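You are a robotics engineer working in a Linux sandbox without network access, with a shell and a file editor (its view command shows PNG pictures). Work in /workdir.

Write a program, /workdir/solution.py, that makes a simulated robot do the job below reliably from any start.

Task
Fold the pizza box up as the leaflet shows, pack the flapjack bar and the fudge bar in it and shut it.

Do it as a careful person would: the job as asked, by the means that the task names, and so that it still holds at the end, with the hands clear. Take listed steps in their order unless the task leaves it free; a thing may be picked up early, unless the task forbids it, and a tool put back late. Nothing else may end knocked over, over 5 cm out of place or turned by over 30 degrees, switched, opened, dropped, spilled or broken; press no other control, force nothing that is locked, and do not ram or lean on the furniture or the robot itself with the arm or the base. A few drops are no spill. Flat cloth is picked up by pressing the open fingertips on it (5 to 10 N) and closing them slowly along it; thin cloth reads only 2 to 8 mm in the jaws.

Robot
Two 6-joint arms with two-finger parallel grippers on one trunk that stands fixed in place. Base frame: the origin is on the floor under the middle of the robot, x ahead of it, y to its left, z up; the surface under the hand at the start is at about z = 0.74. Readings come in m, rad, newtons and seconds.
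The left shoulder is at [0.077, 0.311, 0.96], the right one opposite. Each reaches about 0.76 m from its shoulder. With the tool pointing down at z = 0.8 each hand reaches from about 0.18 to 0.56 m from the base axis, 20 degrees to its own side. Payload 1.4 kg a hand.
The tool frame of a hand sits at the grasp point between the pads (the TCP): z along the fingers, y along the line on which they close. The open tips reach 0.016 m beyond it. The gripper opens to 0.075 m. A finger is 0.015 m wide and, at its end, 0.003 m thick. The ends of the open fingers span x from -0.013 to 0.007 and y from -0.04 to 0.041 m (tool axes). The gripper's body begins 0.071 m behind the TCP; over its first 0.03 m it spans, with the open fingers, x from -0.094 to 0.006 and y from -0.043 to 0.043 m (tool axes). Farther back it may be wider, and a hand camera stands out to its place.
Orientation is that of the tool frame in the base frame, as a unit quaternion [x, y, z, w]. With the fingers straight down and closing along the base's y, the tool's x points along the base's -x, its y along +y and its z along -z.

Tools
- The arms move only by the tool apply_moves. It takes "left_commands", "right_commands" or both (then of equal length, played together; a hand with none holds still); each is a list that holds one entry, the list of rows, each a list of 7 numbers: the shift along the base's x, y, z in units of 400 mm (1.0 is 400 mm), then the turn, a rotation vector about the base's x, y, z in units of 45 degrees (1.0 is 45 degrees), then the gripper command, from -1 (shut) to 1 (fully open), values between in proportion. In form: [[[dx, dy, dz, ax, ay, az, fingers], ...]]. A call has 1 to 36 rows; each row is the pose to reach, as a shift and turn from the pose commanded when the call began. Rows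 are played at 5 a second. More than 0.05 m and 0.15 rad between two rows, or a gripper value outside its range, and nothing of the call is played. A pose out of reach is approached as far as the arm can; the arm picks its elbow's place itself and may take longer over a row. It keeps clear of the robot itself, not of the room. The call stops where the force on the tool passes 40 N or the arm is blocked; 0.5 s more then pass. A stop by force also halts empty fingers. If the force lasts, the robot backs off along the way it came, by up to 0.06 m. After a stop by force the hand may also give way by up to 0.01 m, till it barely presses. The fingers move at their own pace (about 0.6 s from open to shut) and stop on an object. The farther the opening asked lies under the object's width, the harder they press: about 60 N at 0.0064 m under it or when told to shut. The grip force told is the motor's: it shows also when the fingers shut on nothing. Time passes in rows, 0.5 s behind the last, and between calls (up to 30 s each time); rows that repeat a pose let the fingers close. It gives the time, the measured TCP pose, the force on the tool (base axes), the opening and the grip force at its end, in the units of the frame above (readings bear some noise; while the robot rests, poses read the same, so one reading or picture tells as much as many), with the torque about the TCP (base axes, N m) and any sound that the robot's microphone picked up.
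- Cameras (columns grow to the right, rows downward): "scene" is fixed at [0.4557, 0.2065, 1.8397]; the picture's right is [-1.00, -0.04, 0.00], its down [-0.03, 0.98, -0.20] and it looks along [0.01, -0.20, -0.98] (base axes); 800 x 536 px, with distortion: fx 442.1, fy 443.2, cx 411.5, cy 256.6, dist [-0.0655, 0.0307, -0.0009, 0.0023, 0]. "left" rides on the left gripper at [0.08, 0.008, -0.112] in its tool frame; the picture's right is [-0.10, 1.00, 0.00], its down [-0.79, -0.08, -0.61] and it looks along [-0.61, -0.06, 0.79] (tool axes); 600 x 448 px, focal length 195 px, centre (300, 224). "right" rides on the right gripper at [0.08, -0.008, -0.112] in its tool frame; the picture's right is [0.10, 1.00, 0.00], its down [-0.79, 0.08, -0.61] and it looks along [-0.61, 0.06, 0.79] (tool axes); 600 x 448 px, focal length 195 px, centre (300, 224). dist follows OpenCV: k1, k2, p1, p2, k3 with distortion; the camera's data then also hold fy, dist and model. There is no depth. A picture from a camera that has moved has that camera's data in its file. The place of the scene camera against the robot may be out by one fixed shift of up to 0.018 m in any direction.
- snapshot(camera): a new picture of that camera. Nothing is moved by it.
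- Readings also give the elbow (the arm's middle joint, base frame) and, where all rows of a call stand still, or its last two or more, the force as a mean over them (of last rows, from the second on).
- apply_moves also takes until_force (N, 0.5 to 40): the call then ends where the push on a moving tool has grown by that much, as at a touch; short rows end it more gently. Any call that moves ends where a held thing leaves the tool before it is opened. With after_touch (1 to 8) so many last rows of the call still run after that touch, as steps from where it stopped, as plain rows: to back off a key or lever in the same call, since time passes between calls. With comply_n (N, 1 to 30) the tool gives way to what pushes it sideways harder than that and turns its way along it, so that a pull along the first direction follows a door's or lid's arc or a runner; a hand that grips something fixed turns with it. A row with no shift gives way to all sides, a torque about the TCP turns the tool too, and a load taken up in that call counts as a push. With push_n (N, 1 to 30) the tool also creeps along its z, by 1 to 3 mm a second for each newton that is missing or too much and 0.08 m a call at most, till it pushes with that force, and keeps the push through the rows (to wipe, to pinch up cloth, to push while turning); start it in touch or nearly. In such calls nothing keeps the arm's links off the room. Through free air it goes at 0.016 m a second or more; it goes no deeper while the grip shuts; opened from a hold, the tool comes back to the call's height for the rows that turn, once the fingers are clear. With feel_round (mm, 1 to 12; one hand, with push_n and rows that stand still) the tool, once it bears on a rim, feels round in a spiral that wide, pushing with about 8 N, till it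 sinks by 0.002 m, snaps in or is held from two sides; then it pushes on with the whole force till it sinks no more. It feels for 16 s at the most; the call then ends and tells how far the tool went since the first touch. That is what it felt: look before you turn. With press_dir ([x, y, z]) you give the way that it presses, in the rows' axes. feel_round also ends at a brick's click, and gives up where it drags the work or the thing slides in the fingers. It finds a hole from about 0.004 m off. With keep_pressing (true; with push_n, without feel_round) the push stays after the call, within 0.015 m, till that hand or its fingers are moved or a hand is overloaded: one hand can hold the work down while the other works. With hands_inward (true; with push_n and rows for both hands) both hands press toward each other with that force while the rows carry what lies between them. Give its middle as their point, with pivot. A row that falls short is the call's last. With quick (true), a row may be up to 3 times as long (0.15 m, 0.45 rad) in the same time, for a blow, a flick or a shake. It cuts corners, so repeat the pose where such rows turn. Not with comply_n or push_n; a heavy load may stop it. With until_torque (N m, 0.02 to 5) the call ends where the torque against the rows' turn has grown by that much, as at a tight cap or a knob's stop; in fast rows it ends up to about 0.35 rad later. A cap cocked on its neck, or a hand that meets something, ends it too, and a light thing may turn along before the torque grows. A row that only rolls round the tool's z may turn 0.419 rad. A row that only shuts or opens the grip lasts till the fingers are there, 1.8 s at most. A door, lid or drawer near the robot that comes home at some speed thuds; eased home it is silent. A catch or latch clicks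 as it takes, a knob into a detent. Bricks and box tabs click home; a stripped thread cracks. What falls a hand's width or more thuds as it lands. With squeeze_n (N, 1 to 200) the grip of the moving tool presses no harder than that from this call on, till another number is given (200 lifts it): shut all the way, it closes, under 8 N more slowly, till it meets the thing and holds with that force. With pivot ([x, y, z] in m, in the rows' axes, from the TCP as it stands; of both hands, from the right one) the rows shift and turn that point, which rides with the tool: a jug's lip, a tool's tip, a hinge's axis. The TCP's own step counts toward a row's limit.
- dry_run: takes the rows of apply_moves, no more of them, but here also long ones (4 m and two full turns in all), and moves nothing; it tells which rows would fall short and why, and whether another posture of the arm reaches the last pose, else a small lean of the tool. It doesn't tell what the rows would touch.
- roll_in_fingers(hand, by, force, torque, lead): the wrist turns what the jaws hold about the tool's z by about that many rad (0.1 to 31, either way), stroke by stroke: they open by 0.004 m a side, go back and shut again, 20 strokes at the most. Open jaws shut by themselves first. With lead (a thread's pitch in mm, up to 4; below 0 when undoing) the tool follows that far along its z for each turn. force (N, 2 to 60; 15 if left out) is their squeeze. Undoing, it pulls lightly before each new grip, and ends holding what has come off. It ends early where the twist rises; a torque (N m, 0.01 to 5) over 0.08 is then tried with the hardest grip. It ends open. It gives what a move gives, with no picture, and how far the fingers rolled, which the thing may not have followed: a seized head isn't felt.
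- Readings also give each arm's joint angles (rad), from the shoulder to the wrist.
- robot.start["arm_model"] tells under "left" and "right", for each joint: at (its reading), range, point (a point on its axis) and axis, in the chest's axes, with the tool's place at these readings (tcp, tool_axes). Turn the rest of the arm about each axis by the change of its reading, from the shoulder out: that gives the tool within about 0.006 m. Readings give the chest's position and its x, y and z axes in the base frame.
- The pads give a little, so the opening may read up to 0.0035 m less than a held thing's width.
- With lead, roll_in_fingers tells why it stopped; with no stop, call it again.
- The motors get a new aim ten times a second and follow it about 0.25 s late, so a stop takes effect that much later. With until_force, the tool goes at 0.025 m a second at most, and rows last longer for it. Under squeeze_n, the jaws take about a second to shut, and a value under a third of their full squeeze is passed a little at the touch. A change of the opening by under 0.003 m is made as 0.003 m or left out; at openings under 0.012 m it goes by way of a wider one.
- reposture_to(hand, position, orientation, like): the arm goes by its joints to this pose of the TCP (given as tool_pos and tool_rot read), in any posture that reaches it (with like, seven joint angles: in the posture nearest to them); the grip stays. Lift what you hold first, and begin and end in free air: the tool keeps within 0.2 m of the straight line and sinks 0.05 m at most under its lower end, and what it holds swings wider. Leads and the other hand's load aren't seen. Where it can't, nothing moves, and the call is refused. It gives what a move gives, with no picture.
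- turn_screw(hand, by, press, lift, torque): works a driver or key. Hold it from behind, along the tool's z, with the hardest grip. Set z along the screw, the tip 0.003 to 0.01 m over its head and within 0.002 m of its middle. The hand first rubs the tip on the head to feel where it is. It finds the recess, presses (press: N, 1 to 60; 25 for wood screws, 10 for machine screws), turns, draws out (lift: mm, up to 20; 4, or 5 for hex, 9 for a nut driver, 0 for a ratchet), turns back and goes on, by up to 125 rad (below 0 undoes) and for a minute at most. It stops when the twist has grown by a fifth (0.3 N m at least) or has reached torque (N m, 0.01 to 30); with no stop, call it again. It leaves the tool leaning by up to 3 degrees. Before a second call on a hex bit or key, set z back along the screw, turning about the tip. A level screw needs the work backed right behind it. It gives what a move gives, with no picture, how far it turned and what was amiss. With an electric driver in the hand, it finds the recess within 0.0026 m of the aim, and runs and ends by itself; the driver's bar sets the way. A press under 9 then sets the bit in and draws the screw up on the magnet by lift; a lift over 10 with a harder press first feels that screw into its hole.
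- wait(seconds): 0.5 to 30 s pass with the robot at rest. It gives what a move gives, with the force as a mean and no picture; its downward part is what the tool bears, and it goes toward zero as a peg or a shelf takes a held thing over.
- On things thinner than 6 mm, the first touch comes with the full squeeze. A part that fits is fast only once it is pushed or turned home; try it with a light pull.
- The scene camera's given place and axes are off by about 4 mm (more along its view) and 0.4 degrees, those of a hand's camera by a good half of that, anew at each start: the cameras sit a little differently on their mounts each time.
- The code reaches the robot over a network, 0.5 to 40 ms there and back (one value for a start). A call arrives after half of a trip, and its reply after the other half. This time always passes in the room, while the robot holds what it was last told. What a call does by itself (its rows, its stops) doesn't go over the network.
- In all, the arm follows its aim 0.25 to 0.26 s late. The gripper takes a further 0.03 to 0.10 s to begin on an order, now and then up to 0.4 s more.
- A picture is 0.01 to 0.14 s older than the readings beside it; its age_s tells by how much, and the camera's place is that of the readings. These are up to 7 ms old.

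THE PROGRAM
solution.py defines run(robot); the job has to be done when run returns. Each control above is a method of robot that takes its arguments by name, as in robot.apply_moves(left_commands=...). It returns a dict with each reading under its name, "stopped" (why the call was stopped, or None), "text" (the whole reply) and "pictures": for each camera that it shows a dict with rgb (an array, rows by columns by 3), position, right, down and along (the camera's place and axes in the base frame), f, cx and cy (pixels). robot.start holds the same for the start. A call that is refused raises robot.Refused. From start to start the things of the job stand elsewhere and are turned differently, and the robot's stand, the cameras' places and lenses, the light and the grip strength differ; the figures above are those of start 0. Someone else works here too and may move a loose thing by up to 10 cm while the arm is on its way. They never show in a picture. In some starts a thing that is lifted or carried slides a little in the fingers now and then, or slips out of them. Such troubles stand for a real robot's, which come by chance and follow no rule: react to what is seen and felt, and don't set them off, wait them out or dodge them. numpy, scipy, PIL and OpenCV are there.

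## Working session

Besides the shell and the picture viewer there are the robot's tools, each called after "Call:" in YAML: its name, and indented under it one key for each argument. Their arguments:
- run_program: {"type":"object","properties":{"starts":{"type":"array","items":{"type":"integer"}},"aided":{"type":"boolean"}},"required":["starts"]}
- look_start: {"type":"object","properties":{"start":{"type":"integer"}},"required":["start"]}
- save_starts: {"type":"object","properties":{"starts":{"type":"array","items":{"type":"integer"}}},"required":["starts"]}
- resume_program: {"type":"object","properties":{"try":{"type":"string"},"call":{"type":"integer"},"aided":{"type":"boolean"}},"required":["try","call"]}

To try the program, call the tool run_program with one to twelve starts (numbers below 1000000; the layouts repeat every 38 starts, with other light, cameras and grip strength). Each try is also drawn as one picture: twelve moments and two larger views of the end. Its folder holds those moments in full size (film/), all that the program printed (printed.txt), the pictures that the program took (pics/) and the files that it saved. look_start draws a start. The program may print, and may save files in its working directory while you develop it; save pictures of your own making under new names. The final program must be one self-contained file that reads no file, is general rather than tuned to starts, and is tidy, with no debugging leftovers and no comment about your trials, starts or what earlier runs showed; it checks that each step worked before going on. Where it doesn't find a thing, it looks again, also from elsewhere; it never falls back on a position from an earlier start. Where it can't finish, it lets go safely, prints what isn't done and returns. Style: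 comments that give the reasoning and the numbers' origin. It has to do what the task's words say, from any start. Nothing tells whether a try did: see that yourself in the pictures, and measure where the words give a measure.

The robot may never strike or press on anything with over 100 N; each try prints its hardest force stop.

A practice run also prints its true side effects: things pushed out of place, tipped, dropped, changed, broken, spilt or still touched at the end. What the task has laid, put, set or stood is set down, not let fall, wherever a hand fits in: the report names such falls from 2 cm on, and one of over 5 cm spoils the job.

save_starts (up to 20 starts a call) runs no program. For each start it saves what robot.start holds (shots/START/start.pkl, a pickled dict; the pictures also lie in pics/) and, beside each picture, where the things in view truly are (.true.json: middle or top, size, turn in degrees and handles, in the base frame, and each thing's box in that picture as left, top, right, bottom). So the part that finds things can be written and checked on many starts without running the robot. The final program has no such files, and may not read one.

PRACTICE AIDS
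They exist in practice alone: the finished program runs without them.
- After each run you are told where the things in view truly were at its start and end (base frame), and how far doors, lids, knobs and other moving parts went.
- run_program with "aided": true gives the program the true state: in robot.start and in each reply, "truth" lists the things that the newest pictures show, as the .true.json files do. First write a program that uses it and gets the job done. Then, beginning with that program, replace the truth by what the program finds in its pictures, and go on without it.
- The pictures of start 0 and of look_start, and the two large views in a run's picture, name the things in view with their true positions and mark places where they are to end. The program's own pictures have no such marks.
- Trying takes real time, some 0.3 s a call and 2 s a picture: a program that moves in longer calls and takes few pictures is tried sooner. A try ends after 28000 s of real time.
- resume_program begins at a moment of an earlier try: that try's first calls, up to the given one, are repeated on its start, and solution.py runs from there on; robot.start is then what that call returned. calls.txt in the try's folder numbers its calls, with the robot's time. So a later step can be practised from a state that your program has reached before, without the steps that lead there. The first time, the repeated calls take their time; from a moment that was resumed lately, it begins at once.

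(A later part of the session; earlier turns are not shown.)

```bash
cd /workdir && sed -n 260,800p dev/final.py
```

```text
        ol = (origin - t) @ R
        Dl = rays @ R
        s = -ol[2] / np.where(abs(Dl[:, 2]) < 1e-9, 1e-9, Dl[:, 2])
        q = ol[:2] + s[:, None] * Dl[:, :2]
        P = OUTLINES[i]
        E = np.roll(P, -1, 0) - P
        inside = ((q[:, None, 1] - P[:, 1]) * E[:, 0] - (q[:, None, 0] - P[:, 0]) * E[:, 1] >= 0).all(1) & (s > 0)
        out[i, inside] = s[inside]
    return out


def hangs_on(name):
    return [] if name == 'base' else [name] + hangs_on(PANELS[name][0])


# ------------------------------------------------------------------------------------------------------- seeing the box

# Which creases move which panel.
MOVED_BY = np.array([[hinge in hangs_on(name) for hinge in HINGES] for name in NAMES], float)


def sample(image, q):
    """The image's values between its pixels."""
    return cv2.remap(image, q[..., 0].astype(np.float32), q[..., 1].astype(np.float32), cv2.INTER_LINEAR,
                     borderMode=cv2.BORDER_REPLICATE)


# The hue of brown card in View's sense. The other colours are told by their distance from it.
HUE = 25.0


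class View:
    """A picture with its camera's pose, and how surely each pixel shows card, or the grey and black of an arm."""

    def __init__(self, picture, name, tool):
        self.picture, self.name, self.tool = picture, name, tool
        p, self.R = camera_of(picture)
        self.p = p * 1000
        self.room = None
        self.count = self.miss = self.share = self.score = 0
        image = cv2.GaussianBlur(picture['rgb'].astype(np.float32), (0, 0), 0.7) + 4
        # Ratios of the channels don't change with shading, so hue and saturation are taken from their logarithms.
        red = np.log(image[..., 0] / image[..., 1])
        green = np.log(image[..., 1] / image[..., 2])
        self.hue, self.saturation, self.value = np.degrees(np.arctan2(red, green)), np.hypot(red, green), image.max(-1)
        self.light = np.log(image[..., :2].mean(-1) + 6)
        off = self.hue - HUE
        self.card = (ramp(off, -34, -10) * ramp(-off, -27, -13) * ramp(self.saturation, 0.14, 0.28)
                     * ramp(self.value, 45, 80)).astype(np.float32)
        self.grey = (1 - ramp(self.saturation, 0.12, 0.2) * ramp(self.value, 45, 75)).astype(np.float32)

    def hide(self, centres, radii):
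        """Mark where the balls of an arm show; its dark faces take on the card's colour, so colour alone doesn't tell.
        """
        depth = (centres - self.p) @ self.R[:, 2]
        ok = depth > np.maximum(radii + 10, 0.3 * np.linalg.norm(centres - self.p, axis=1))
        for (x, y), r in zip(self.pixels(centres[ok]), radii[ok] * self.picture['f'] / depth[ok]):
            cv2.circle(self.grey, (round(x), round(y)), round(r + 2), 1, -1)

    def ground(self, q):
        """Where the rays through these pixels meet the table's plane."""
        rays = np.c_[(q - [self.picture['cx'], self.picture['cy']]) / self.picture['f'], np.ones(len(q))] @ self.R.T
        return self.p + rays * ((TABLE - self.p[2]) / np.minimum(rays[:, 2:], -0.001))

    def telling(self, q):
        """Whether an edge would show at these pixels: not next to an arm, nor against the floor, which may have the
        card's colour.
        """
        return (sample(self.grey, q[None])[0] < 0.5) & (self.room is None or self.room.on_table(self.ground(q)) > 0)

    def pixels(self, P):
        return project(self.picture, (P - self.p) @ self.R)

    def inside(self, q, m=2):
        H, W = self.card.shape
        return (q[..., 0] > m) & (q[..., 0] < W - 1 - m) & (q[..., 1] > m) & (q[..., 1] < H - 1 - m)


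class State:
    """The box: the middle of its floor, its axes, and the angle of each crease."""

    def __init__(self, c, R, angles=None):
        self.centre = np.array(c, float)
        self.R = np.array(R)
        self.angles = {n: 0.0 for n in HINGES}
        self.angles.update(angles or {})

    def copy(self):
        return State(self.centre, self.R, self.angles)

    def frames(self):
        return {n: (self.R @ R, self.centre + self.R @ t) for n, (R, t) in frames(self.angles).items()}


def outline(box, view, F=None):
    """The points of the card's edges that show in this view: place, pixel, direction and outward normal in the picture,
    panel, whether the background is not card, and vote.
    """
    F = F or box.frames()
    panel = RIM_SAMPLES[:, 0].astype(int)
    Rs = np.array([F[n][0] for n in NAMES])[panel]
    ts = np.array([F[n][1] for n in NAMES])[panel]
    P = ts + Rs[:, :, 0] * RIM_SAMPLES[:, 1:2] + Rs[:, :, 1] * RIM_SAMPLES[:, 2:3]
    Tn = Rs[:, :, 0] * RIM_SAMPLES[:, 3:4] + Rs[:, :, 1] * RIM_SAMPLES[:, 4:5]
    N = Rs[:, :, 2]
    O = np.cross(Tn, N)
    D = P - view.p
    dist = np.linalg.norm(D, axis=1)
    M = np.cross(Tn, D)
    M /= np.linalg.norm(M, axis=1)[:, None] + 1e-9
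    M *= np.where((M * O).sum(1) < 0, -1, 1)[:, None]
    ok = (D @ view.R[:, 2] > 0.25 * dist) & view.inside(view.pixels(P))
    P, Tn, N, O, D, dist, M, panel = (x[ok] for x in (P, Tn, N, O, D, dist, M, panel))
    # Leave out what another panel hides.
    H = hits(F, view.p, D - 0.6 * O)
    H[panel, np.arange(len(panel))] = np.inf
    ok = H.min(0) > 1 - 4 / dist
    E = P + N * np.sign((N * M).sum(1))[:, None] * THICK / 2
    # An edge shows against the table, or against card that is shaded differently: turned by 25 degrees or more, or well
    # behind it.
    gap = np.maximum(3.5, 3 * dist / view.picture['f'])
    Hb = hits(F, view.p, E + M * gap[:, None] - view.p)
    behind = Hb.min(0)
    bi = Hb.argmin(0)
    Nb = np.array([F[n][0][:, 2] for n in NAMES])[bi]
    outer = ~np.isfinite(behind)
    ok &= outer | (abs((Nb * N).sum(1)) < 0.9) | ((behind - 1) * dist > 25)
    E, Tn, M, panel, outer = (x[ok] for x in (E, Tn, M, panel, outer))
    q = view.pixels(E)
    t = view.pixels(E + Tn * 0.5) - q
    tl = np.linalg.norm(t, axis=1)
    t /= tl[:, None] + 1e-9
    n = np.c_[t[:, 1], -t[:, 0]]
    n *= np.sign(((view.pixels(E + M * 0.5) - q) * n).sum(1))[:, None]
    return E, q, t, n, panel, outer, votes(q, t, n, tl * 10)


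def votes(q, t, n, spacing):
    """What each edge point counts for: points that lie within a few pixels of each other, as on a wall seen edge-on,
    share one vote.
    """
    across, along = q @ n.T - (q * n).sum(1), q @ t.T - (q * t).sum(1)
    reach = np.maximum(spacing, 6)
    return 1 / ((abs(across) < np.maximum(spacing / 2, 3)) * np.maximum(1 - abs(along) / reach, 0)).sum(0)


def _ridges(step=6.0):
    """Points along the scores and slits of the blank, and for each the creases that must be flat for it to show as a
    dark line.
    """
    out = []

    def add(panel, a, b, flat):
        a, b = np.array(a, float), np.array(b, float)
        L = np.linalg.norm(b - a)
        k = max(1, int(L / step))
        for share in (np.arange(k) + 0.5) / k:
            out.append((NAMES.index(panel), *a + (b - a) * share, *(b - a) / L, flat))

    for share, end in ((1, '+'), (-1, '-')):
        add('base', (85.6, 32 * share), (85.6, 62 * share), ('front',))
        add('base', (-85, 86.6 * share), (85, 86.6 * share), ('side' + end,))
        add('lid', (-305, 82 * share), (-155, 82 * share), ('wing' + end,))
        add('front', (95, 88.3 * share), (142, 88.3 * share), ('front', 'side' + end, 'fear' + end))
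        add('back', (-95, 88.3 * share), (-142, 88.3 * share), ('back', 'side' + end, 'bear' + end))
        add('side' + end, (88.2, 92 * share), (88.2, 134 * share), ('fear' + end,))
        add('side' + end, (-88.2, 92 * share), (-88.2, 134 * share), ('bear' + end,))
    add('base', (-91.6, -82), (-91.6, 82), ('back',))
    add('back', (-144.6, -78), (-144.6, 78), ('lid',))
    add('lid', (-317.6, -73), (-317.6, 73), ('flap',))
    return np.array([o[:5] for o in out]), np.array([[end in o[5] for end in HINGES] for o in out])


RIDGE, RIDGE_FLAT = _ridges()


def creases(box, view, F):
    """Like outline(), for the dark lines of flat creases. They are a pixel wide only from near, and not at a slant."""
    ok = ~(RIDGE_FLAT & (abs(np.array([box.angles[n] for n in HINGES])) > 8)).any(1)
    S = RIDGE[ok]
    panel = S[:, 0].astype(int)
    Rs = np.array([F[n][0] for n in NAMES])[panel]
    ts = np.array([F[n][1] for n in NAMES])[panel]
    P = ts + Rs[:, :, 0] * S[:, 1:2] + Rs[:, :, 1] * S[:, 2:3] + Rs[:, :, 2] * THICK / 2
    Tn = Rs[:, :, 0] * S[:, 3:4] + Rs[:, :, 1] * S[:, 4:5]
    D = P - view.p
    dist = np.linalg.norm(D, axis=1)
    ok = ((D @ view.R[:, 2] > 0.25 * dist) & view.inside(view.pixels(P)) & (-(D * Rs[:, :, 2]).sum(1) > 0.3 * dist)
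          & (dist < 1.6 * view.picture['f']))
    ok[ok] = hits(F, view.p, D[ok]).min(0) > 0.999
    P, Tn, panel = P[ok], Tn[ok], panel[ok]
    q = view.pixels(P)
    t = view.pixels(P + Tn * 0.5) - q
    tl = np.linalg.norm(t, axis=1)
    t /= tl[:, None] + 1e-9
    return P, q, t, np.c_[t[:, 1], -t[:, 0]], panel, np.zeros(len(q), bool), np.clip(tl * 10 / 6, 0.1, 1)


def profiles(images, q, t, n, reach, along):
    """Each image's values across the edges, out to `reach` pixels either side, averaged over a few pixels along them.
    """
    steps = np.arange(-reach, reach + 1.0)
    Q = (q[:, None, None] + n[:, None, None] * steps[None, :, None, None]
         + t[:, None, None] * np.array(along)[None, None, :, None])
    return [sample(image, Q.reshape(len(q), -1, 2)).reshape(Q.shape[:3]).mean(2) for image in images]


def peak(response, k):
    """The offset of each response's peak near index k, refined by a parabola, and its height (0 if there is none)."""
    i = np.arange(len(response))
    a, b, c = response[i, k - 1], response[i, k], response[i, k + 1]
    den = a - 2 * b + c
    return (k - response.shape[1] // 2
            + np.clip(np.where(den < -1e-6, 0.5 * (a - c) / np.minimum(den, -1e-6), 0), -1, 1),
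            np.where((b >= a) & (b >= c), b, 0))


def match_crease(view, q, t, n, reach):
    """How far each dark line lies from where it was expected, and whether it was found: at least 3.5 % darker than the
    card on both sides.
    """
    card, light = profiles((view.card, view.light), q, t, n, reach + 5, (-4, -2, 0, 2, 4))

    def shifted(A, k):
        return A[:, 5 + k:A.shape[1] - 5 + k]

    mid = (shifted(light, -1) + 2 * shifted(light, 0) + shifted(light, 1)) / 4
    a, b = (shifted(light, -5) + shifted(light, -4)) / 2 - mid, (shifted(light, 5) + shifted(light, 4)) / 2 - mid
    response = (a + b) / 2 * np.minimum(shifted(card, -5), shifted(card, 5))
    k = np.clip(response.argmax(1), 1, 2 * reach - 1)
    d, strength = peak(response, k)
    return d, (strength > 0.035) & (np.minimum(a, b)[np.arange(len(q)), k] > 0.02) & view.inside(q + n * d[:, None], 6)


def measure(box, view, F, reach):
    """The edge points of the model, each with the offset at which it shows in the picture. Lines are too alike for a
    wide search.
    """
    E, q, t, n, panel, outer, vote = outline(box, view, F)
    if len(q) < 3:
        return None
    found = [E, q, n, panel, outer, vote, *match(view, q, t, n, outer, reach)]
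    if reach <= 12:
        E, q, t, n, panel, outer, vote = creases(box, view, F)
        if len(q):
            found = [np.concatenate(x)
                     for x in zip(found, [E, q, n, panel, outer, vote, *match_crease(view, q, t, n, reach)])]
    return found


def match(view, q, t, n, outer, reach):
    """How far each edge lies from where it was expected, and whether it was found. The outline is a step from card to
    other colours, unless an arm makes it; an inner edge is a step in brightness.
    """
    card, light, grey = profiles((view.card, view.light, view.grey), q, t, n, reach + 3, (-1.5, 0, 1.5))

    def shifted(A, k):
        return A[:, 3 + k:A.shape[1] - 3 + k]

    step = (shifted(card, -3) + 2 * shifted(card, -2) + 3 * shifted(card, -1) - 3 * shifted(card, 1)
            - 2 * shifted(card, 2) - shifted(card, 3)) / 6
    step *= 1 - np.maximum(shifted(grey, 2), shifted(grey, 3)) * 0.9
    inner = np.minimum(abs(shifted(light, -2) + 2 * shifted(light, -1) - 2 * shifted(light, 1) - shifted(light, 2)) / 3
                       / 0.15,
                       3) ** 0.5 * np.minimum(shifted(card, -3), shifted(card, 3)) * 0.6
    response = np.where(outer[:, None], step, inner)
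    near = np.exp(-0.25 * np.linspace(-1, 1, 2 * reach + 1) ** 2)
    d, strength = peak(response, np.clip((response * near).argmax(1), 1, 2 * reach - 1))
    return d, (strength > np.where(outer, 0.4, 0.35)) & view.inside(q + n * d[:, None], 4)


# The box's share of the belief: place (3), tilt and yaw (3), and the creases.
BOX_SIZE = 6 + len(HINGES)


def box_from(y):
    """The box that the first NB numbers of a belief stand for."""
    return State(y[:3], turn([y[3], y[4], 0]) @ turn([0, 0, y[5]]), dict(zip(HINGES, np.degrees(y[6:BOX_SIZE]))))


def fit(view, y0, cov, p0, R0, pivot, ranges, start=None):
    """Fit the model to a picture by robust Gauss-Newton rounds, each with a smaller reach. y holds the box and the
    camera's shift and turn about the pivot; y0 and cov are its prior. Returns y and its covariance, and notes in the
    view how well they fit.
    """
    y = y0.copy() if start is None else start.copy()
    L = np.linalg.cholesky(cov + np.eye(len(y)) * 1e-12)
    A = np.eye(len(y))
    share = count = miss = 0
    for reach in ranges:
        box = box_from(y)
        dR = turn(y[BOX_SIZE + 3:])
        view.R = dR @ R0
        view.p = pivot + y[BOX_SIZE:BOX_SIZE + 3] + dR @ (p0 - pivot)
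        F = box.frames()
        M = measure(box, view, F, reach)
        if M is None:
            break
        E, q, n, panel, outer, vote, d, good = M
        seen = view.telling(q + n * 2)
        hit = good & (abs(d) < 2)
        count = vote @ hit
        miss = vote @ (outer & seen & ~hit)
        share = vote @ (hit & outer) / max(vote @ (hit & outer) + miss, 1)
        if good.sum() < 8:
            break
        E, q, n, panel, outer, d, vote = (x[good] for x in (E, q, n, panel, outer, d, vote))
        axes = np.array([F[k][0] @ cross([*PANELS[k][2], 0], Z) for k in HINGES])
        pivots = np.array([F[k][1] + F[k][0] @ [*PANELS[k][1], 0] for k in HINGES])
        slope = np.stack([((view.pixels(E + e * 0.2) - q) * n).sum(1) * 5 for e in np.eye(3)], 1)
        J = np.c_[slope, np.cross(E - box.centre, slope),
                  (np.cross(axes[None], E[:, None] - pivots[None]) * slope[:, None]).sum(2) * MOVED_BY[panel], -slope,
                  -np.cross(E - pivot - y[BOX_SIZE:BOX_SIZE + 3], slope)] @ L
        # An edge is good to 1.5 pixels plus 0.7 mm. Neighbours share their errors, so each counts for less than half,
        # and inner edges, which shadows mimic, for a quarter of that.
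        weight = (np.where(outer, 0.45, 0.11) * vote / (1.5 ** 2 + (0.7 * np.linalg.norm(slope, axis=1)) ** 2)
                  * min(1, 6 / reach))
        x0 = np.linalg.solve(L, y - y0)
        x = np.zeros(len(y))
        for c in (1.0, 0.7, 0.5, 0.4):
            robust = weight / (1 + ((d - J @ x) / max(c * reach, 1.2)) ** 2) ** 2
            A = J.T @ (J * robust[:, None]) + np.eye(len(y))
            x = np.linalg.solve(A, J.T @ (robust * d) - x0)
        y = y + L @ x
    dR = turn(y[BOX_SIZE + 3:])
    view.R = dR @ R0
    view.p = pivot + y[BOX_SIZE:BOX_SIZE + 3] + dR @ (p0 - pivot)
    view.count, view.share, view.miss = count, share, miss
    view.score = count - 0.5 * miss - 0.7 * np.sum(np.linalg.solve(L, y - y0) ** 2)
    return y, L @ np.linalg.inv(A) @ L.T


def scan(view, y, i, mean, sd):
    """The angle of crease i that fits the picture best, the rest being as in y, and how far off other angles lie that
    fit about as well.
    """
    angles = np.arange(max(mean - 2.8 * sd, -1.0), min(mean + 2.8 * sd, 2.4), 0.045)
    scores = -1.25 * ((angles - mean) / sd) ** 2
    y = y.copy()
    for k, angle in enumerate(angles):
        y[i] = angle
        _, q, t, n, _, outer, vote = outline(box_from(y), view)
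        if len(q) < 3:
            continue
        d, good = match(view, q, t, n, outer, 3)
        hit = good & (abs(d) < 2)
        shows = hit | view.telling(q + n * 2)
        scores[k] += (np.where(outer, np.where(hit, 1, -1), np.where(hit, 0.7, -0.4)) * vote)[shows].sum()
    best = angles[scores.argmax()]
    likely = np.exp((scores - scores.max()) / 2.5)
    return best, np.sqrt(likely @ (angles - best) ** 2 / likely.sum())


# ---------------------------------------------------------------------------------- finding things in the scene picture

# Things are looked for in a map of the table with cells of this size, over all that the arms can get near.
CELL = 4.0
MAP_X, MAP_Y = np.arange(-100, 1000, CELL), np.arange(-800, 600, CELL)
BARS = 'flapjack', 'fudge'

# Length, width and height of a bar.
BAR = np.array([110.0, 48.0, 17.0])

# The leaflet is an A3 sheet on a stand: its width, how far it leans back, and its height.
SHEET = np.array([420.0, 135.0, 265.0])


def band(view, hue, half, sat):
    """How surely each pixel has this hue (degrees, in View's sense) and at least this saturation."""
    return (ramp(-abs(wrap(view.hue - hue)), -half - 6, -half + 6) * ramp(view.saturation, 0.7 * sat, 1.2 * sat)
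            * ramp(view.value, 35, 60)).astype(np.float32)


def colours(view):
    """The masks of the green table, the wooden floor, the two wrappers, and white paper."""
    return {'table': band(view, HUE - 58, 32, 0.16),
            'floor': band(view, HUE + 34, 15, 0.33) * (1 - ramp(view.saturation, 0.8, 1.0)).astype(np.float32),
            'flapjack': band(view, 82, 14, 0.85),
            'fudge': band(view, -130, 22, 0.38),
            'white': ((1 - ramp(view.saturation, 0.13, 0.2)) * ramp(view.value, 105, 140)).astype(np.float32)}


def lookup(view, image, P):
    """The image's values at points of the room; 0 outside the picture."""
    flat = P.reshape(-1, P.shape[-2], 3)
    q = view.pixels(flat)
    return (sample(image, q)
            * (view.inside(q) & ((flat - view.p) @ view.R[:, 2] > 30))).reshape(P.shape[:-1]).astype(np.float32)


def from_above(view, image, z=TABLE):
    """The image as a map of the level plane at height z."""
    x, y = np.meshgrid(MAP_X, MAP_Y, indexing='ij')
    return lookup(view, image, np.stack([x, y, 0 * x + z], -1))


def stencil(polygons, yaw, half):
    """The outlines, turned by yaw, as a kernel for the map."""
    out = np.zeros((2 * half + 1, 2 * half + 1), np.uint8)
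    for P in polygons:
        q = (np.asarray(P) @ rot(Z, yaw)[:2, :2].T / CELL + half)[:, ::-1]
        cv2.fillPoly(out, [np.round(q * 16).astype(np.int32)], 1, shift=4)
    return out.astype(np.float32)


def best_place(score_at, yaws):
    """The best (score, x, y, yaw) of a map of scores for each yaw."""
    best = (-np.inf,)
    for yaw in yaws:
        scores = score_at(yaw)
        i, j = np.unravel_index(scores.argmax(), scores.shape)
        best = max(best, (float(scores[i, j]), MAP_X[i], MAP_Y[j], float(yaw)))
    return best


def correlate(image, kernel):
    return cv2.filter2D(image, -1, kernel, borderType=cv2.BORDER_CONSTANT)


def find_box(view, box, yaws):
    """Share of the box that shows, and its place and heading: card inside the outline that it has from this camera,
    none around it.
    """
    C = colours(view)
    card, bare = from_above(view, view.card), from_above(view, np.maximum(C['table'], C['floor']))
    # Wood of the card's colour may show elsewhere, so distance from the expected place counts a little.
    far = np.maximum(np.hypot(*np.meshgrid(MAP_X - box.centre[0], MAP_Y - box.centre[1], indexing='ij')) - 220, 0) / 400

    def score(yaw):
        F = State(box.centre, rot(Z, yaw), box.angles).frames()
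        corners = [F[n][1] + P @ F[n][0][:, :2].T - view.p for n, P in zip(NAMES, OUTLINES)]
        inner = stencil([(view.p + P * (TABLE - view.p[2]) / P[:, 2:] - box.centre)[:, :2] for P in corners], 0, 110)
        rim = cv2.dilate(inner, np.ones((9, 9), np.uint8)) - inner
        return (correlate(card - 2 * bare, inner) - correlate(card, rim)) / inner.sum() - far

    rough = best_place(score, yaws)
    return best_place(score, rough[3] + np.arange(-6, 7, 1.5))


def rectangle(a, b):
    return [[(a / 2, b / 2), (-a / 2, b / 2), (-a / 2, -b / 2), (a / 2, -b / 2)]]


def find_bar(view, name):
    """A bar shows as a frame of its own colour round a white label, or, upside down, all in its colour. Seen at a
    slant, its near sides add to the outline.
    """
    C = colours(view)
    own, white = (from_above(view, C[k], TABLE + BAR[2]) for k in (name, 'white'))

    def score(yaw, side):
        shifts = np.linspace(0, side @ rot(Z, yaw)[:2, :2], 3)
        label, top = (stencil(rectangle(BAR[0] - a, BAR[1] - b), yaw, 30) for a, b in ((26, 18), (0, 0)))
        whole, wider = (stencil(np.add(rectangle(BAR[0] + m, BAR[1] + m), shifts[:, None]), yaw, 30) for m in (0, 30))
        frame = top - label
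        labelled = np.minimum(correlate(own, (2 * frame - label - 0.7 * (wider - whole)) / frame.sum()) / 2,
                              correlate(white, label / label.sum()) + 0.5)
        return np.maximum(labelled, 0.6 * correlate(own, (whole - 0.7 * (wider - whole)) / whole.sum()))

    _, x, y, yaw = best_place(lambda a: score(a, np.zeros(2)), np.arange(0, 180, 10))
    side = (view.p[:2] - [x, y]) * BAR[2] / max(view.p[2] - TABLE, 60)
    return best_place(lambda a: score(a, side), yaw + np.arange(-14, 15, 2))


def find_edge(views):
    """The table's near edge as (heading of its inward normal, distance from the origin): table beyond, floor before."""
    table, floor = (np.max([from_above(view, colours(view)[k]) for view in views], axis=0) for k in ('table', 'floor'))
    x, y = np.meshgrid(MAP_X, MAP_Y, indexing='ij')
    near = np.hypot(x - 300, y) < 600
    best = (-np.inf,)
    for az in np.arange(-90, 90, 0.5):
        n = heading(az)
        k = ((x * n[0] + y * n[1])[near] / 2 + 500).astype(int)
        a, b = (np.convolve(np.bincount(k, m[near], 1100), np.ones(20))[:1100] for m in (table, floor))
        scores = np.minimum(a[20:] - a[:-20], 2 * (b[:-20] - b[20:]))
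        best = max(best, (float(scores.max()), float(az), (scores.argmax() + 1 - 500) * 2.0))
    return best


def find_leaflet(view):
    """Middle of the sheet's foot and the heading in which it leans back: white within its outline, none outside."""
    C = colours(view)
    image = cv2.GaussianBlur(C['white'] - C['table'] - 0.3 * view.card, (0, 0), 1.0)
    a, b = np.linspace(-0.47, 0.47, 14), np.linspace(0.04, 0.96, 8)

    def outline_points(m):
        s, t = m / SHEET[0], m / 297
        return np.r_[np.c_[a, 0 * a - t], np.c_[0 * b + 0.5 + s, b], np.c_[0 * b - 0.5 - s, b]]

    def score(poses, m):
        def at(ab):
            back = np.c_[np.cos(np.radians(poses[:, 2])), np.sin(np.radians(poses[:, 2]))][:, None]
            xy = poses[:, None, :2] + back * ab[:, 1:] * SHEET[1] + back[..., ::-1] * [-1, 1] * ab[:, :1] * SHEET[0]
            return lookup(view, image, np.dstack([xy, 0 * xy[..., 0] + TABLE + ab[:, 1] * SHEET[2]]))

        return (at(outline_points(-m)) - at(outline_points(m))).mean(1) + 0.5 * at(outline_points(-60)).mean(1)

    def grid(*ranges):
        return np.stack(np.meshgrid(*ranges), -1).reshape(-1, 3)

    poses = grid(np.arange(250, 900, 25.0), np.arange(-650, 400, 25.0), np.arange(-100, 60, 8.0))
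    found = []
    for pose in poses[np.argsort(-score(poses, 25))[:12]]:
        for step, m in ((6, 12), (2, 5)):
            r = np.arange(-3, 4.0) * step
            near = pose + grid(r, r, r / 4)
            s = score(near, m)
            pose = near[s.argmax()]
        found.append((float(s.max()), *pose))
    return max(found)


# ----------------------------------------------------------------------------------------------------------- the belief

# Where each arm's 28 errors and the scene camera's 6 begin in the belief. An arm's are: joint zeros (6), its camera's
# shift and turn (6), its shoulder's shift and turn (6), sag under weight (4), and a part that changes with every move
# (6).
ARM = {'left': BOX_SIZE, 'right': BOX_SIZE + 28}
SCENE = BOX_SIZE + 56


def arm_pose(hand, q, errors):
    """The shift and the turn by which a hand with these errors truly lies off the pose that its motors tell."""
    p0, R0, points, axes = forward(hand, q)
    qq = q + errors[:6]
    qq[1:5] += errors[18:22] * weight_torque(points, axes, R0)
    p, R, _, _ = forward(hand, qq)
    Rb = turn(errors[15:18])
    return Rb @ (p - points[0]) + points[0] + errors[12:15] + errors[22:25] - p0, turn(errors[25:28]) @ Rb @ R @ R0.T


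# The spread of that changing part: the play of the joints, in mm and rad at the tool.
LOCAL = np.array([0.9] * 3 + [0.004] * 3)


class Belief:
    """An extended Kalman filter over the box, the errors of both arms and those of the cameras. The joints sag by
    degrees and the cameras sit askew, so the box itself serves as the calibration target.
    """

    def __init__(self, start):
```

```bash
cd /workdir && sed -n 800,1350p dev/final.py
```

```text
    def __init__(self, start):
        # The spreads follow the robot's description: 2 to 6 degrees at the wrist, some mm at the shoulder, 18 mm at
        # most for the scene camera. The card lies flat on the table at first.
        arm = np.r_[[0.004, 0.008, 0.008, 0.05, 0.04, 0.04], [2] * 3, [0.005] * 3, [25, 25, 6], [0.008, 0.012, 0.003],
                    [0.002, 0.002, 0.007, 0.009], LOCAL]
        self.x = np.zeros(SCENE + 6)
        self.x[2] = TABLE
        self.P = np.diag(np.r_[[30, 30, 0.2, 0.001, 0.001, 0.1], [0.002] * len(HINGES), arm, arm,
                               [10, 10, 10, 0.007, 0.007, 0.007]] ** 2)
        self.free = np.ones(len(HINGES), bool)
        # Under its weight the arm sags forward, most of all at the wrist; in all, the fingertips stay within some mm of
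        # their reading.
        for hand in HANDS:
            o = ARM[hand]
            self.x[o + 18:o + 22] = [0.002, 0.001, 0.013, 0.02]
            self.x[o + 16] = -0.012
            self.x[o + 1] = -0.008
            q = np.delete(start[hand + '_joint angles'], 2)
            self.update(lambda x: arm_pose(hand, q, x[o:o + 28])[0], range(o, o + 28), np.zeros(3), [4, 4, 4])

    def jacobian(self, function, cols):
        """A function of the belief, and its derivatives by the given columns."""
        y = function(self.x)
        H = np.zeros((len(y), len(self.x)))
        for i in cols:
            x = self.x.copy()
            x[i] += 0.0001
            H[:, i] = (function(x) - y) / 0.0001
        return y, H

    def update(self, function, cols, value, sd):
        y, H = self.jacobian(function, cols)
        S = H @ self.P @ H.T + np.diag(np.square(sd))
        K = self.P @ H.T @ np.linalg.inv(S)
        self.x = self.x + K @ (value - y)
        self.P = self.P - K @ S @ K.T

    def box(self):
        return box_from(self.x)

    def loosen(self, place=0, yaw=0, creases=0):
        """Allow for a slide of the box and for a change in the creases that have been folded."""
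        i = np.r_[0, 1, 5, 6:BOX_SIZE]
        self.P[i, i] += np.r_[place, place, np.radians(yaw),
                              np.radians(creases) * self.free * (abs(self.x[6:BOX_SIZE]) > 0.05)] ** 2

    def locate(self, place, sd):
        """Take the box to be at this place (x, y, heading), give or take sd mm."""
        for i, value, spread in ((0, place[0], sd), (1, place[1], sd), (5, np.radians(place[2]), sd / 150)):
            self.put(i, value, spread)

    def doubt(self, name):
        i = 6 + HINGES.index(name)
        return np.degrees(np.sqrt(self.P[i, i]))

    def put(self, i, value, sd):
        self.x[i] = value
        self.P[i, :] = 0
        self.P[:, i] = 0
        self.P[i, i] = sd * sd

    def expect(self, name, degrees, sd):
        """Take a crease to be at this angle, give or take sd degrees."""
        self.put(6 + HINGES.index(name), np.radians(degrees), np.radians(sd))

    def fix(self, angles):
        """These creases are locked and won't change again."""
        for name, degrees in angles.items():
            self.expect(name, degrees, 0.7)
            self.free[HINGES.index(name)] = False

    def moved(self, hand, amount):
        """A move replaces part of the arm's changing error by a new, unknown one."""
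        i = np.arange(ARM[hand] + 22, ARM[hand] + 28)
        k = np.exp(-amount)
        self.x[i] *= k
        self.P[i, :] *= k
        self.P[:, i] *= k
        self.P[i, i] += (1 - k * k) * LOCAL ** 2

    def true(self, hand, p, R, x=None):
        """The true pose of a hand whose motors tell this one."""
        x = self.x if x is None else x
        dp, dR = arm_pose(hand, inverse(hand, p, R), x[ARM[hand]:ARM[hand] + 28])
        return p + dp, dR @ R

    def joints(self, hand, p, R, rounds=3):
        """The motor angles that truly bring the hand to this pose."""
        q = inverse(hand, p, R)
        for _ in range(rounds):
            dp, dR = arm_pose(hand, q, self.x[ARM[hand]:ARM[hand] + 28])
            q = inverse(hand, p - dp, dR.T @ R)
        return q

    def camera(self, name, picture, tool, x):
        """The true place and axes of the camera that took a picture, under the belief x."""
        p, R = camera_of(picture)
        p = p * 1000
        if name == 'scene':
            return p + x[SCENE:SCENE + 3], turn(x[SCENE + 3:]) @ R
        tp, tR = self.true(name, *tool, x)
        o = ARM[name]
        M = tR @ turn(x[o + 9:o + 12]) @ tool[1].T
        return tp + tR @ x[o + 6:o + 9] + M @ (p - tool[0]), M @ R

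    def view(self, name, picture, tool):
        view = View(picture, name, tool)
        view.p, view.R = self.camera(name, picture, tool, self.x)
        return view

    def see(self, view, ranges=(20, 14, 9, 6, 4, 3), tries=5):
        """Take in a picture. True: it fits. False: it shows that the box is not as believed. None: too little of the
        box shows.
        """
        name = view.name
        p0, R0 = self.camera(name, view.picture, view.tool, self.x)
        pivot = p0 if name == 'scene' else self.true(name, *view.tool)[0]

        def measured(x):
            p, R = self.camera(name, view.picture, view.tool, x)
            D = R @ R0.T
            return np.r_[x[:BOX_SIZE], p + D @ (pivot - p0) - pivot, (D[2, 1] - D[1, 2]) / 2, (D[0, 2] - D[2, 0]) / 2,
                         (D[1, 0] - D[0, 1]) / 2]

        y0, H = self.jacobian(measured,
                              range(SCENE, SCENE + 6) if name == 'scene' else range(ARM[name], ARM[name] + 28))
        H[:BOX_SIZE, :BOX_SIZE] = np.eye(BOX_SIZE)
        C = (H @ self.P @ H.T + np.diag(np.r_[np.zeros(BOX_SIZE), [0.2] * 3, [0.0007] * 3] ** 2)
             + np.eye(BOX_SIZE + 6) * 1e-12)
        # A crease that is known to no better than 3.5 degrees is beyond the reach of a local fit, and is scanned.
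        unsure = [i for i in range(6, BOX_SIZE) if C[i, i] > np.radians(3.5) ** 2]
        spread = {}

        def refine(y):
            y, Cp = fit(view, y0, C, p0, R0, pivot, ranges[-2:], y)
            for i in unsure:
                y[i], spread[i] = scan(view, y, i, y0[i], np.sqrt(C[i, i]))
            return fit(view, y0, C, p0, R0, pivot, ranges[-3:], y) if unsure else (y, Cp)

        y, Cp = refine(fit(view, y0, C, p0, R0, pivot, ranges[:-2])[0])
        # If less than about three quarters of the outline were found, the fit may have caught on wrong edges; begin
        # again from other guesses.
        if view.share < 0.72:
            first = best = view.score, y
            L = np.linalg.cholesky(C)
            dice = np.random.default_rng(0)
            for _ in range(tries):
                start = y0 + L @ dice.normal(size=len(y0))
                start[6:BOX_SIZE] = first[1][6:BOX_SIZE]
                y, _ = fit(view, y0, C, p0, R0, pivot, ranges, start)
                if view.score > best[0]:
                    best = view.score, y
                if view.share > 0.75:
                    break
            y, Cp = fit(view, y0, C, p0, R0, pivot, ranges[-2:], best[1]) if best is first else refine(best[1])
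        # Half of the outline, and a dozen points or so, are the least that fix a pose.
        if view.count < 14 or view.share < 0.52:
            return False if view.miss > 16 else None
        K = self.P @ H.T @ np.linalg.inv(C)
        self.x = self.x + K @ (y - y0)
        P = self.P - K @ (C - Cp) @ K.T
        self.P = (P + P.T) / 2
        for i in unsure:
            if spread[i] > np.radians(3.5):
                self.put(i, self.x[i], spread[i])
        return True


# ------------------------------------------------------------------------------------- what the arms must keep clear of

def _hand_balls():
    """The gripper as balls (x, y, z, radius, finger) in the tool's axes: the tapering fingers, their carriages, the
    body, the wrist and the camera on its bracket.
    """
    balls = []
    for z, x0, x1, r in ((14, -4, 3, 2), (7, -7, 2, 2.7), (-1, -11, 1, 3.7), (-10, -18, 0, 5), (-20, -27, -1, 6),
                         (-31, -44, -2, 7.5), (-43, -72, -4, 9), (-57, -84, -6, 12)):
        for x in np.linspace(x0, x1, int((x1 - x0) / (1.5 * r + 3)) + 2):
            balls += [(x, side * r, z, r, side) for side in (1, -1)]
    balls += ([(x, side * 19, -55, 8, side) for x in (-89, -1) for side in (1, -1)]
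              + [(x, y, -74, 15, 0) for x in (-80, -57, -33, -10) for y in (-28, 0, 28)])
    balls += ([(-44, 0, z, 29, 0) for z in (-105, -128, -150)] + [(x, 0, -124, 8, 0) for x in (0, 18, 36, 54)]
              + [(86, 0, -121, 21, 0)])
    return np.array(balls, float)


BALLS = _hand_balls()

# The arm as balls. Each: its link (upper arm, forearm, wrist), its offsets across the link, to its side and along it
# from the far joint, and its radius.
LINKS = np.array([(0, -10, 0, -198, 45), (0, -10, 0, -132, 45), (0, -10, 0, -66, 45), (0, -12, 0, 5, 62),
                  (1, -58, 0, -240, 55), (1, -44, 37, -211, 47), (1, -44, -37, -211, 47), (1, -47, 0, -190, 40),
                  (1, -35, 0, -145, 33), (1, -24, 0, -100, 33), (1, -12, 0, -55, 37), (1, 0, 0, -3, 48),
                  (2, -4, 0, -54, 46), (2, -8, 0, 0, 31), (2, -44, 0, 7, 28), (2, -70, 0, -19, 32), (2, -72, 0, 9, 31)])
LINK_R = LINKS[:, 4]
RADII = np.r_[BALLS[:, 3], LINK_R]

# For each ball: which finger it rides on (0 for none), and how far it lies behind the fingertips.
FINGER = np.r_[BALLS[:, 4], LINK_R * 0]
DEPTH = np.r_[16 - BALLS[:, 2], LINK_R * 0 + 300]
BIG = (RADII >= 7.5) | (DEPTH < 3)


def arm_balls(hand, q, width):
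    """The centres of all balls of an arm."""
    p, R, points, axes = forward(hand, q)
    c = BALLS[:, :3].copy()
    c[:, 1] += BALLS[:, 4] * width / 2
    along = np.diff(points[1:5], axis=0) / [[UPPER], [FORE], [WRIST]]
    x, y, _ = axes[1]
    across = along @ [[0, 0, -y], [0, 0, x], [y, -x, 0]]
    k = LINKS[:, 0]
    return np.vstack([p + c @ R.T,
                      points[2 + k] + across[k] * LINKS[:, 1:2] + axes[1] * LINKS[:, 2:3] + along[k] * LINKS[:, 3:4]])


def obstacle(*arms):
    """The larger balls of an arm in one or more postures, as rows of x, y, z and radius."""
    return np.vstack([np.c_[P, RADII][BIG] for P in arms])


def apart(P, other):
    """The gap between an arm's balls and an obstacle."""
    return float(((cdist(P[BIG], other[:, :3]) - other[:, 3]).min(1) - RADII[BIG]).min())


def block(centre, yaw, half):
    """The six faces of an upright block, as rows of outward normal and offset."""
    N = np.r_[rot(Z, yaw).T, -rot(Z, yaw).T]
    return np.c_[N, -N @ centre - np.r_[half, half]]


def beyond(P, faces):
    """Distance of points from solids given by their faces (one column for each solid); negative within."""
    e = (P @ faces[..., :3].reshape(-1, 3).T + faces[..., 3].ravel()).reshape(*P.shape[:-1], -1, 6)
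    return np.sqrt((np.maximum(e, 0) ** 2).sum(-1)) + np.minimum(e.max(-1), 0)


# The beam that carries both shoulders.
CHEST = block([0, 0, 829], 0, [162, 420, 29])


def _edges():
    """The outline of each panel as lines (normal, offset), padded to one length."""
    out = np.zeros((len(OUTLINES), 8, 3))
    out[:, :, 2] = -1000.0
    for i, P in enumerate(OUTLINES):
        E = np.roll(P, -1, 0) - P
        n = np.c_[E[:, 1], -E[:, 0]] / np.linalg.norm(E, axis=1)[:, None]
        out[i, :len(P)] = np.c_[n, -(n * P).sum(1)]
    return out


EDGES = _edges()


class Card:
    """The box in one state, ready for distance checks."""

    def __init__(self, state):
        F = state.frames()
        self.R = np.array([F[n][0] for n in NAMES])
        self.t = np.array([F[n][1] for n in NAMES])

    def gaps(self, P):
        """The distance of each point from each panel."""
        L = (P[None] - self.t[:, None]) @ self.R
        out = np.maximum((L[..., :2] @ EDGES[:, :, :2].transpose(0, 2, 1) + EDGES[:, None, :, 2]).max(2), 0)
        return np.hypot(out, L[..., 2]) - THICK / 2


SOFT = FINGER != 0

# The estimate is good to some 3 mm at the fingertips, and worse up the arm, where angles count.
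CARD_MARGIN = RADII + np.where(DEPTH > 200, 14, np.where(SOFT, 3, 8))


class Room:
    """The table's near edge (heading of its inward normal, distance), the leaflet and the bars (x, y, heading)."""

    def __init__(self, edge, leaflet, bars):
        self.edge, self.leaflet, self.bars = edge, leaflet, bars
        self.cache = {}
        self.keep_out = []

    def on_table(self, P):
        """How far points lie beyond the table's near edge."""
        return P @ heading(self.edge[0]) - self.edge[1]

    def solids(self, but=None):
        """The faces of the chest, the leaflet and the bars."""
        key = tuple(tuple(place) for n, place in self.bars.items() if n != but)
        if key not in self.cache:
            foot = np.array([*self.leaflet[:2], TABLE])
            back = heading(self.leaflet[2])
            stand = block(foot + 100 * back, self.leaflet[2], [100, SHEET[0] / 2, SHEET[2]])
            slope = unit(Z * SHEET[1] - back * SHEET[2])
            stand[3] = [*slope, -slope @ foot]
            self.cache[key] = np.array(
                [CHEST, stand]
                + [block([x, y, TABLE], yaw, [BAR[0] / 2, BAR[1] / 2, BAR[2] + THICK]) for x, y, yaw in key])
        return np.array([*self.cache[key], *self.keep_out]) if self.keep_out else self.cache[key]

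    def spare(self, P, card, touch=None, bar=None):
        """The least clearance (mm) beyond what errors of pose may use up. With `touch`, the fingers may meet the table
        and those panels.
        """
        gaps = card.gaps(P) - CARD_MARGIN
        table = P[:, 2] - TABLE - RADII - 10 * ~SOFT
        if touch is not None:
            for n in touch:
                gaps[NAMES.index(n), SOFT] = np.inf
            table[DEPTH < 25] = np.inf
        solid = (beyond(P, self.solids(bar)) - RADII[:, None]).min(0)
        # The leaflet's place is the least certain, and it is easily knocked over; it gets the widest berth.
        return float(min(gaps.min(), table.min(), (solid - [14, 20, 6, 6, 6][:len(solid)]).min()))


# ------------------------------------------------------------------------------------------------------ moving the arms

# The angle by which each joint stops short of its aim (a first guess, refined on the way), and its stiffness in N
# m/rad.
FRICTION = np.radians([0.27, 0.8, 0.5, 0.4, 0.47, 0.45])
STIFF = np.array([80, 80, 80, 40, 10, 10.0])
OTHER = {'left': 'right', 'right': 'left'}
DICE = np.random.default_rng(0)


class Stuck(Exception):
    """A step can't go on as planned."""


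class Lost(Stuck):
    """The box isn't where or as it was believed to be."""


class Pose:
    """A way point: the point `at` of the tool lies at p, with tool axes R and this opening. `force` is what the tool is
    to put on things, and `grip` the opening asked for, which squeezes if it is the smaller.
    """

    def __init__(self, p, R, width, at=TIP, force=(0, 0, 0), grip=None):
        self.R = R
        self.width = width
        self.at = np.array(at, float)
        self.force = np.array(force, float)
        self.tcp = np.array(p, float) - R @ self.at
        self.grip = width if grip is None else grip

    def point(self, at=None):
        return self.tcp + self.R @ (self.at if at is None else at)

    def but(self, shift=(0, 0, 0), width=None, force=None, grip=None):
        """The same pose, shifted, or with another opening or force."""
        return Pose(self.point() + shift, self.R, self.width if width is None else width, self.at,
                    self.force if force is None else force,
                    grip if grip is not None or width is not None else self.grip)


def between(start, end, step, spin=6.0):
    """The poses that lead straight on to `end`, at most `step` mm, `spin` degrees and 6 N apart."""
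    pa, pb = start.point(end.at), end.point()
    d = rotvec(end.R @ start.R.T)
    n = max(1,
            int(np.ceil(max(np.linalg.norm(pb - pa) / step, np.linalg.norm(end.tcp - start.tcp) / 36,
                            np.degrees(np.linalg.norm(d)) / spin, np.linalg.norm(end.force - start.force) / 6,
                            abs(end.width - start.width) / max(step * 1.5, 6))
                        - 1e-6)))
    return [Pose(pa + (pb - pa) * t, turn(d * t) @ start.R, start.width + (end.width - start.width) * t, end.at,
                 start.force + (end.force - start.force) * t, start.grip + (end.grip - start.grip) * t)
            for t in np.arange(1, n + 1) / n]


def pose_of(hand, q, width):
    return Pose(*forward(hand, q)[:2], width, np.zeros(3))


def rest_pose(hand, swing=20):
    """A hand drawn in before its shoulder, above all the work and out of the scene camera's way."""
    return Pose(shoulder(hand) + heading(swing * SIDE[hand]) * 215 + Z * 15, pointing(swing * SIDE[hand]), OPEN)


def pressing(hand, q, pose):
    """How far the joints' aims must lie beyond q, so that the soft arm puts the way point's force on things."""
    p, R, points, axes = forward(hand, q)
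    return np.cross(axes, p + R @ pose.at - points) @ pose.force / 1000 / STIFF


def stretch(q):
    """The distance from shoulder to wrist."""
    return (UPPER + FORE) * np.cos((q[2] - FORE_BEND) / 2)


def ease(q):
    """Room left in the joints, in mm of the same worth as clearance. The wrist sags by some degrees, and the arm gives
    way when more than 502 mm are asked for between shoulder and wrist.
    """
    return float(min(150
                     * min((np.minimum(q - Q_LOW, Q_HIGH - q) - [0.05, 0.05, 0, 0.1, 0.15, 0.1]).min(), 2.45 - q[2]),
                     2 * (502 - stretch(q))))


# How far (rad) the shoulder's aim may lie beyond the joint before the robot takes the arm for blocked.
MOST_LAG = 0.17

# How a reply tells of a row that fell short.
SHORT = r'(left|right) hand out of reach[^:]*: row (\d+).*?short by ([\d.]+) m and ([\d.]+) rad'


class Body:
    """The robot, with all that is known of it, of the room and of the job's progress. Poses are true ones; row() turns
    them into what the motors must be told.
    """

    def __init__(self, robot):
        self.robot = robot
        self.last = robot.start
        self.belief = Belief(robot.start)
        self.room = None
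        # The pose last sent to each hand, and the true pose that it was meant to reach.
        self.sent = {hand: self.read(hand) for hand in HANDS}
        self.aim = {hand: self.here(hand) for hand in HANDS}
        # For each joint: the way it last moved, and its offset and friction as learned so far.
        self.lead = {hand: np.zeros(6) for hand in HANDS}
        self.bias = {hand: np.zeros(6) for hand in HANDS}
        self.friction = {hand: FRICTION.copy() for hand in HANDS}
        self.q = {hand: inverse(hand, *self.read(hand)) for hand in HANDS}
        # The hands whose commanded pose is unknown, that hold the box down, and that carry a bar.
        self.lost = set()
        self.holding = {}
        self.cargo = {}
        self.clicks = self.overloads = 0
        # How often each step was begun, and how often in a row it was broken off.
        self.tries = Counter()
        self.setbacks = Counter()
        self.cleared = set()
        self.packed = {}
        self.locked = self.back_folded = False
        # Other states that the box may be in, and the states that the step under way may leave it in.
        self.doubts = self.outcomes = ()
        self.checked = False
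        # What the last follow() fell short by, and where the last picture of the box was taken from.
        self.error = self.eye = None

    def read(self, hand):
        """A hand's pose as its motors tell it."""
        return (np.array(self.last[hand + '_tool_pos']) * 1000,
                Rotation.from_quat(self.last[hand + '_tool_rot']).as_matrix())

    def width(self, hand):
        return self.last[hand + '_width'] * 1000

    def here(self, hand):
        """A hand's true pose now."""
        p, R = self.belief.true(hand, *self.read(hand))
        return Pose(p, R, min(self.width(hand), OPEN), np.zeros(3))

    def balls(self, hand, pose=None):
        pose = pose or self.aim[hand]
        return arm_balls(hand, inverse(hand, pose.tcp, pose.R), pose.width)

    def bulk(self, hand, *poses):
        """An arm as an obstacle to the other one. The robot's own check goes by the poses that are asked for, so these
        count too.
        """
        postures = []
        for pose in poses or [self.aim[hand]]:
            motor = self.belief.joints(hand, pose.tcp, pose.R, 1)
            postures += [self.balls(hand, pose), arm_balls(hand, motor + pressing(hand, motor, pose), pose.width)]
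        return obstacle(*postures)

    def spare(self, hand, pose, card, touch=None, other=None, bar=None):
        """The room that a pose has: the least of its clearance, of the ease of its joints, and of the force that the
        arm has left.
        """
        q = inverse(hand, pose.tcp, pose.R)
        if ease(q) < -40 or q[2] < STRAIGHT + 1e-6:
            return min(ease(q), -28) - np.linalg.norm(forward(hand, q)[0] - pose.tcp)
        motor = self.belief.joints(hand, pose.tcp, pose.R, 1)
        if ease(motor) < -15:
            return ease(motor)
        lag = pressing(hand, motor, pose) if pose.force.any() else np.zeros(6)
        return min(ease(motor), 500 * (MOST_LAG - abs(lag[1])),
                   self.clearance(arm_balls(hand, q, pose.width), arm_balls(hand, motor + lag, pose.width), card, touch,
                                  other, bar))

    def clearance(self, true, asked, card, touch=None, other=None, bar=None):
        """The clearance of an arm as it truly stands, and as the robot's own check sees it."""
        room = min(self.room.spare(true, card, touch, bar), (beyond(asked, CHEST[None])[:, 0] - RADII).min() - 4)
        return room if other is None else min(room, apart(true, other) - 6, apart(asked, other) - 10)

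    def path(self, hand, poses, step=30.0, spin=6.0):
        out = [self.aim[hand]]
        for p in poses:
            out += between(out[-1], p, step, spin)
        return out[1:]

    def row(self, hand, pose):
        """The pose to send for a way point: corrected for the arm's errors, ahead by the joints' friction, and beyond
        it by what gives the force.
        """
        q = self.belief.joints(hand, pose.tcp, pose.R)
        self.lead[hand] = np.clip(self.lead[hand] + (q - self.q[hand]) / 0.003, -1, 1)
        self.q[hand] = q
        lag = pressing(hand, q, pose)
        lag /= max(abs(lag[1]) / (MOST_LAG - 0.008), 1)
        p, R, _, _ = forward(
            hand,
            np.clip(q + lag + self.friction[hand] * self.lead[hand] + self.bias[hand], Q_LOW + 0.02, Q_HIGH - 0.02))
        return p, R, pose

    def play(self, paths, free=False, again=0, carry_on=False, **options):
        """Move one or both hands through lists of poses; False if the robot stopped on the way. After a stop by force
        it goes on up to `again` times; with `carry_on` also after a reported slip, which a flap that is let go looks
        like. `free` says that nothing was touched, so that the error at the end teaches the joints' friction.
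        """
        rows = {hand: [self.row(hand, p) for p in v] for hand, v in paths.items()}
        n = max(len(v) for v in rows.values())
        rows = {hand: v + v[-1:] * (n - len(v)) for hand, v in rows.items()}
        i = shortfalls = 0
        while i < n:
            # Fill one call: 36 rows at most, each under 0.05 m and 0.15 rad, and less than half a turn in all.
            out = []
            index = []
            prev = {hand: self.sent[hand] for hand in rows}
            while i < n:
                d = {hand: (rows[hand][i][0] - prev[hand][0], rotvec(rows[hand][i][1] @ prev[hand][1].T))
                     for hand in rows}
                k = int(max(max(np.linalg.norm(a) / 48, np.linalg.norm(b) / 0.144) for a, b in d.values())) + 1
                if out and (len(out) + k > 36
                            or any(np.trace(rows[hand][i][1] @ self.sent[hand][1].T) < -0.7 for hand in rows)):
                    break
                for t in np.arange(1, k + 1) / k:
                    out.append({hand:
                                (prev[hand][0] + d[hand][0] * t, turn(d[hand][1] * t) @ prev[hand][1], rows[hand][i][2])
                                for hand in rows})
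                prev = {hand: rows[hand][i][:2] for hand in rows}
                index += [i] * k
                i += 1
            args = {hand + '_commands':
                    [[[*((r[hand][0] - self.sent[hand][0]) / 400).tolist(),
                       *(rotvec(r[hand][1] @ self.sent[hand][1].T) / (np.pi / 4)).tolist(),
                       float(np.clip(2 * r[hand][2].grip / OPEN - 1, -1, 1))]
                      for r in out]]
                    for hand in rows}
            was = {hand: self.read(hand) for hand in rows}
            self.last = self.robot.apply_moves(**args, **options)
            self.note()
            # A row that falls short ends the call, and the robot's commanded pose is then that much behind ours.
            short = {hand: (int(k), 1000 * float(far), float(turned))
                     for hand, k, far, turned in re.findall(SHORT, self.last['text'])}
```

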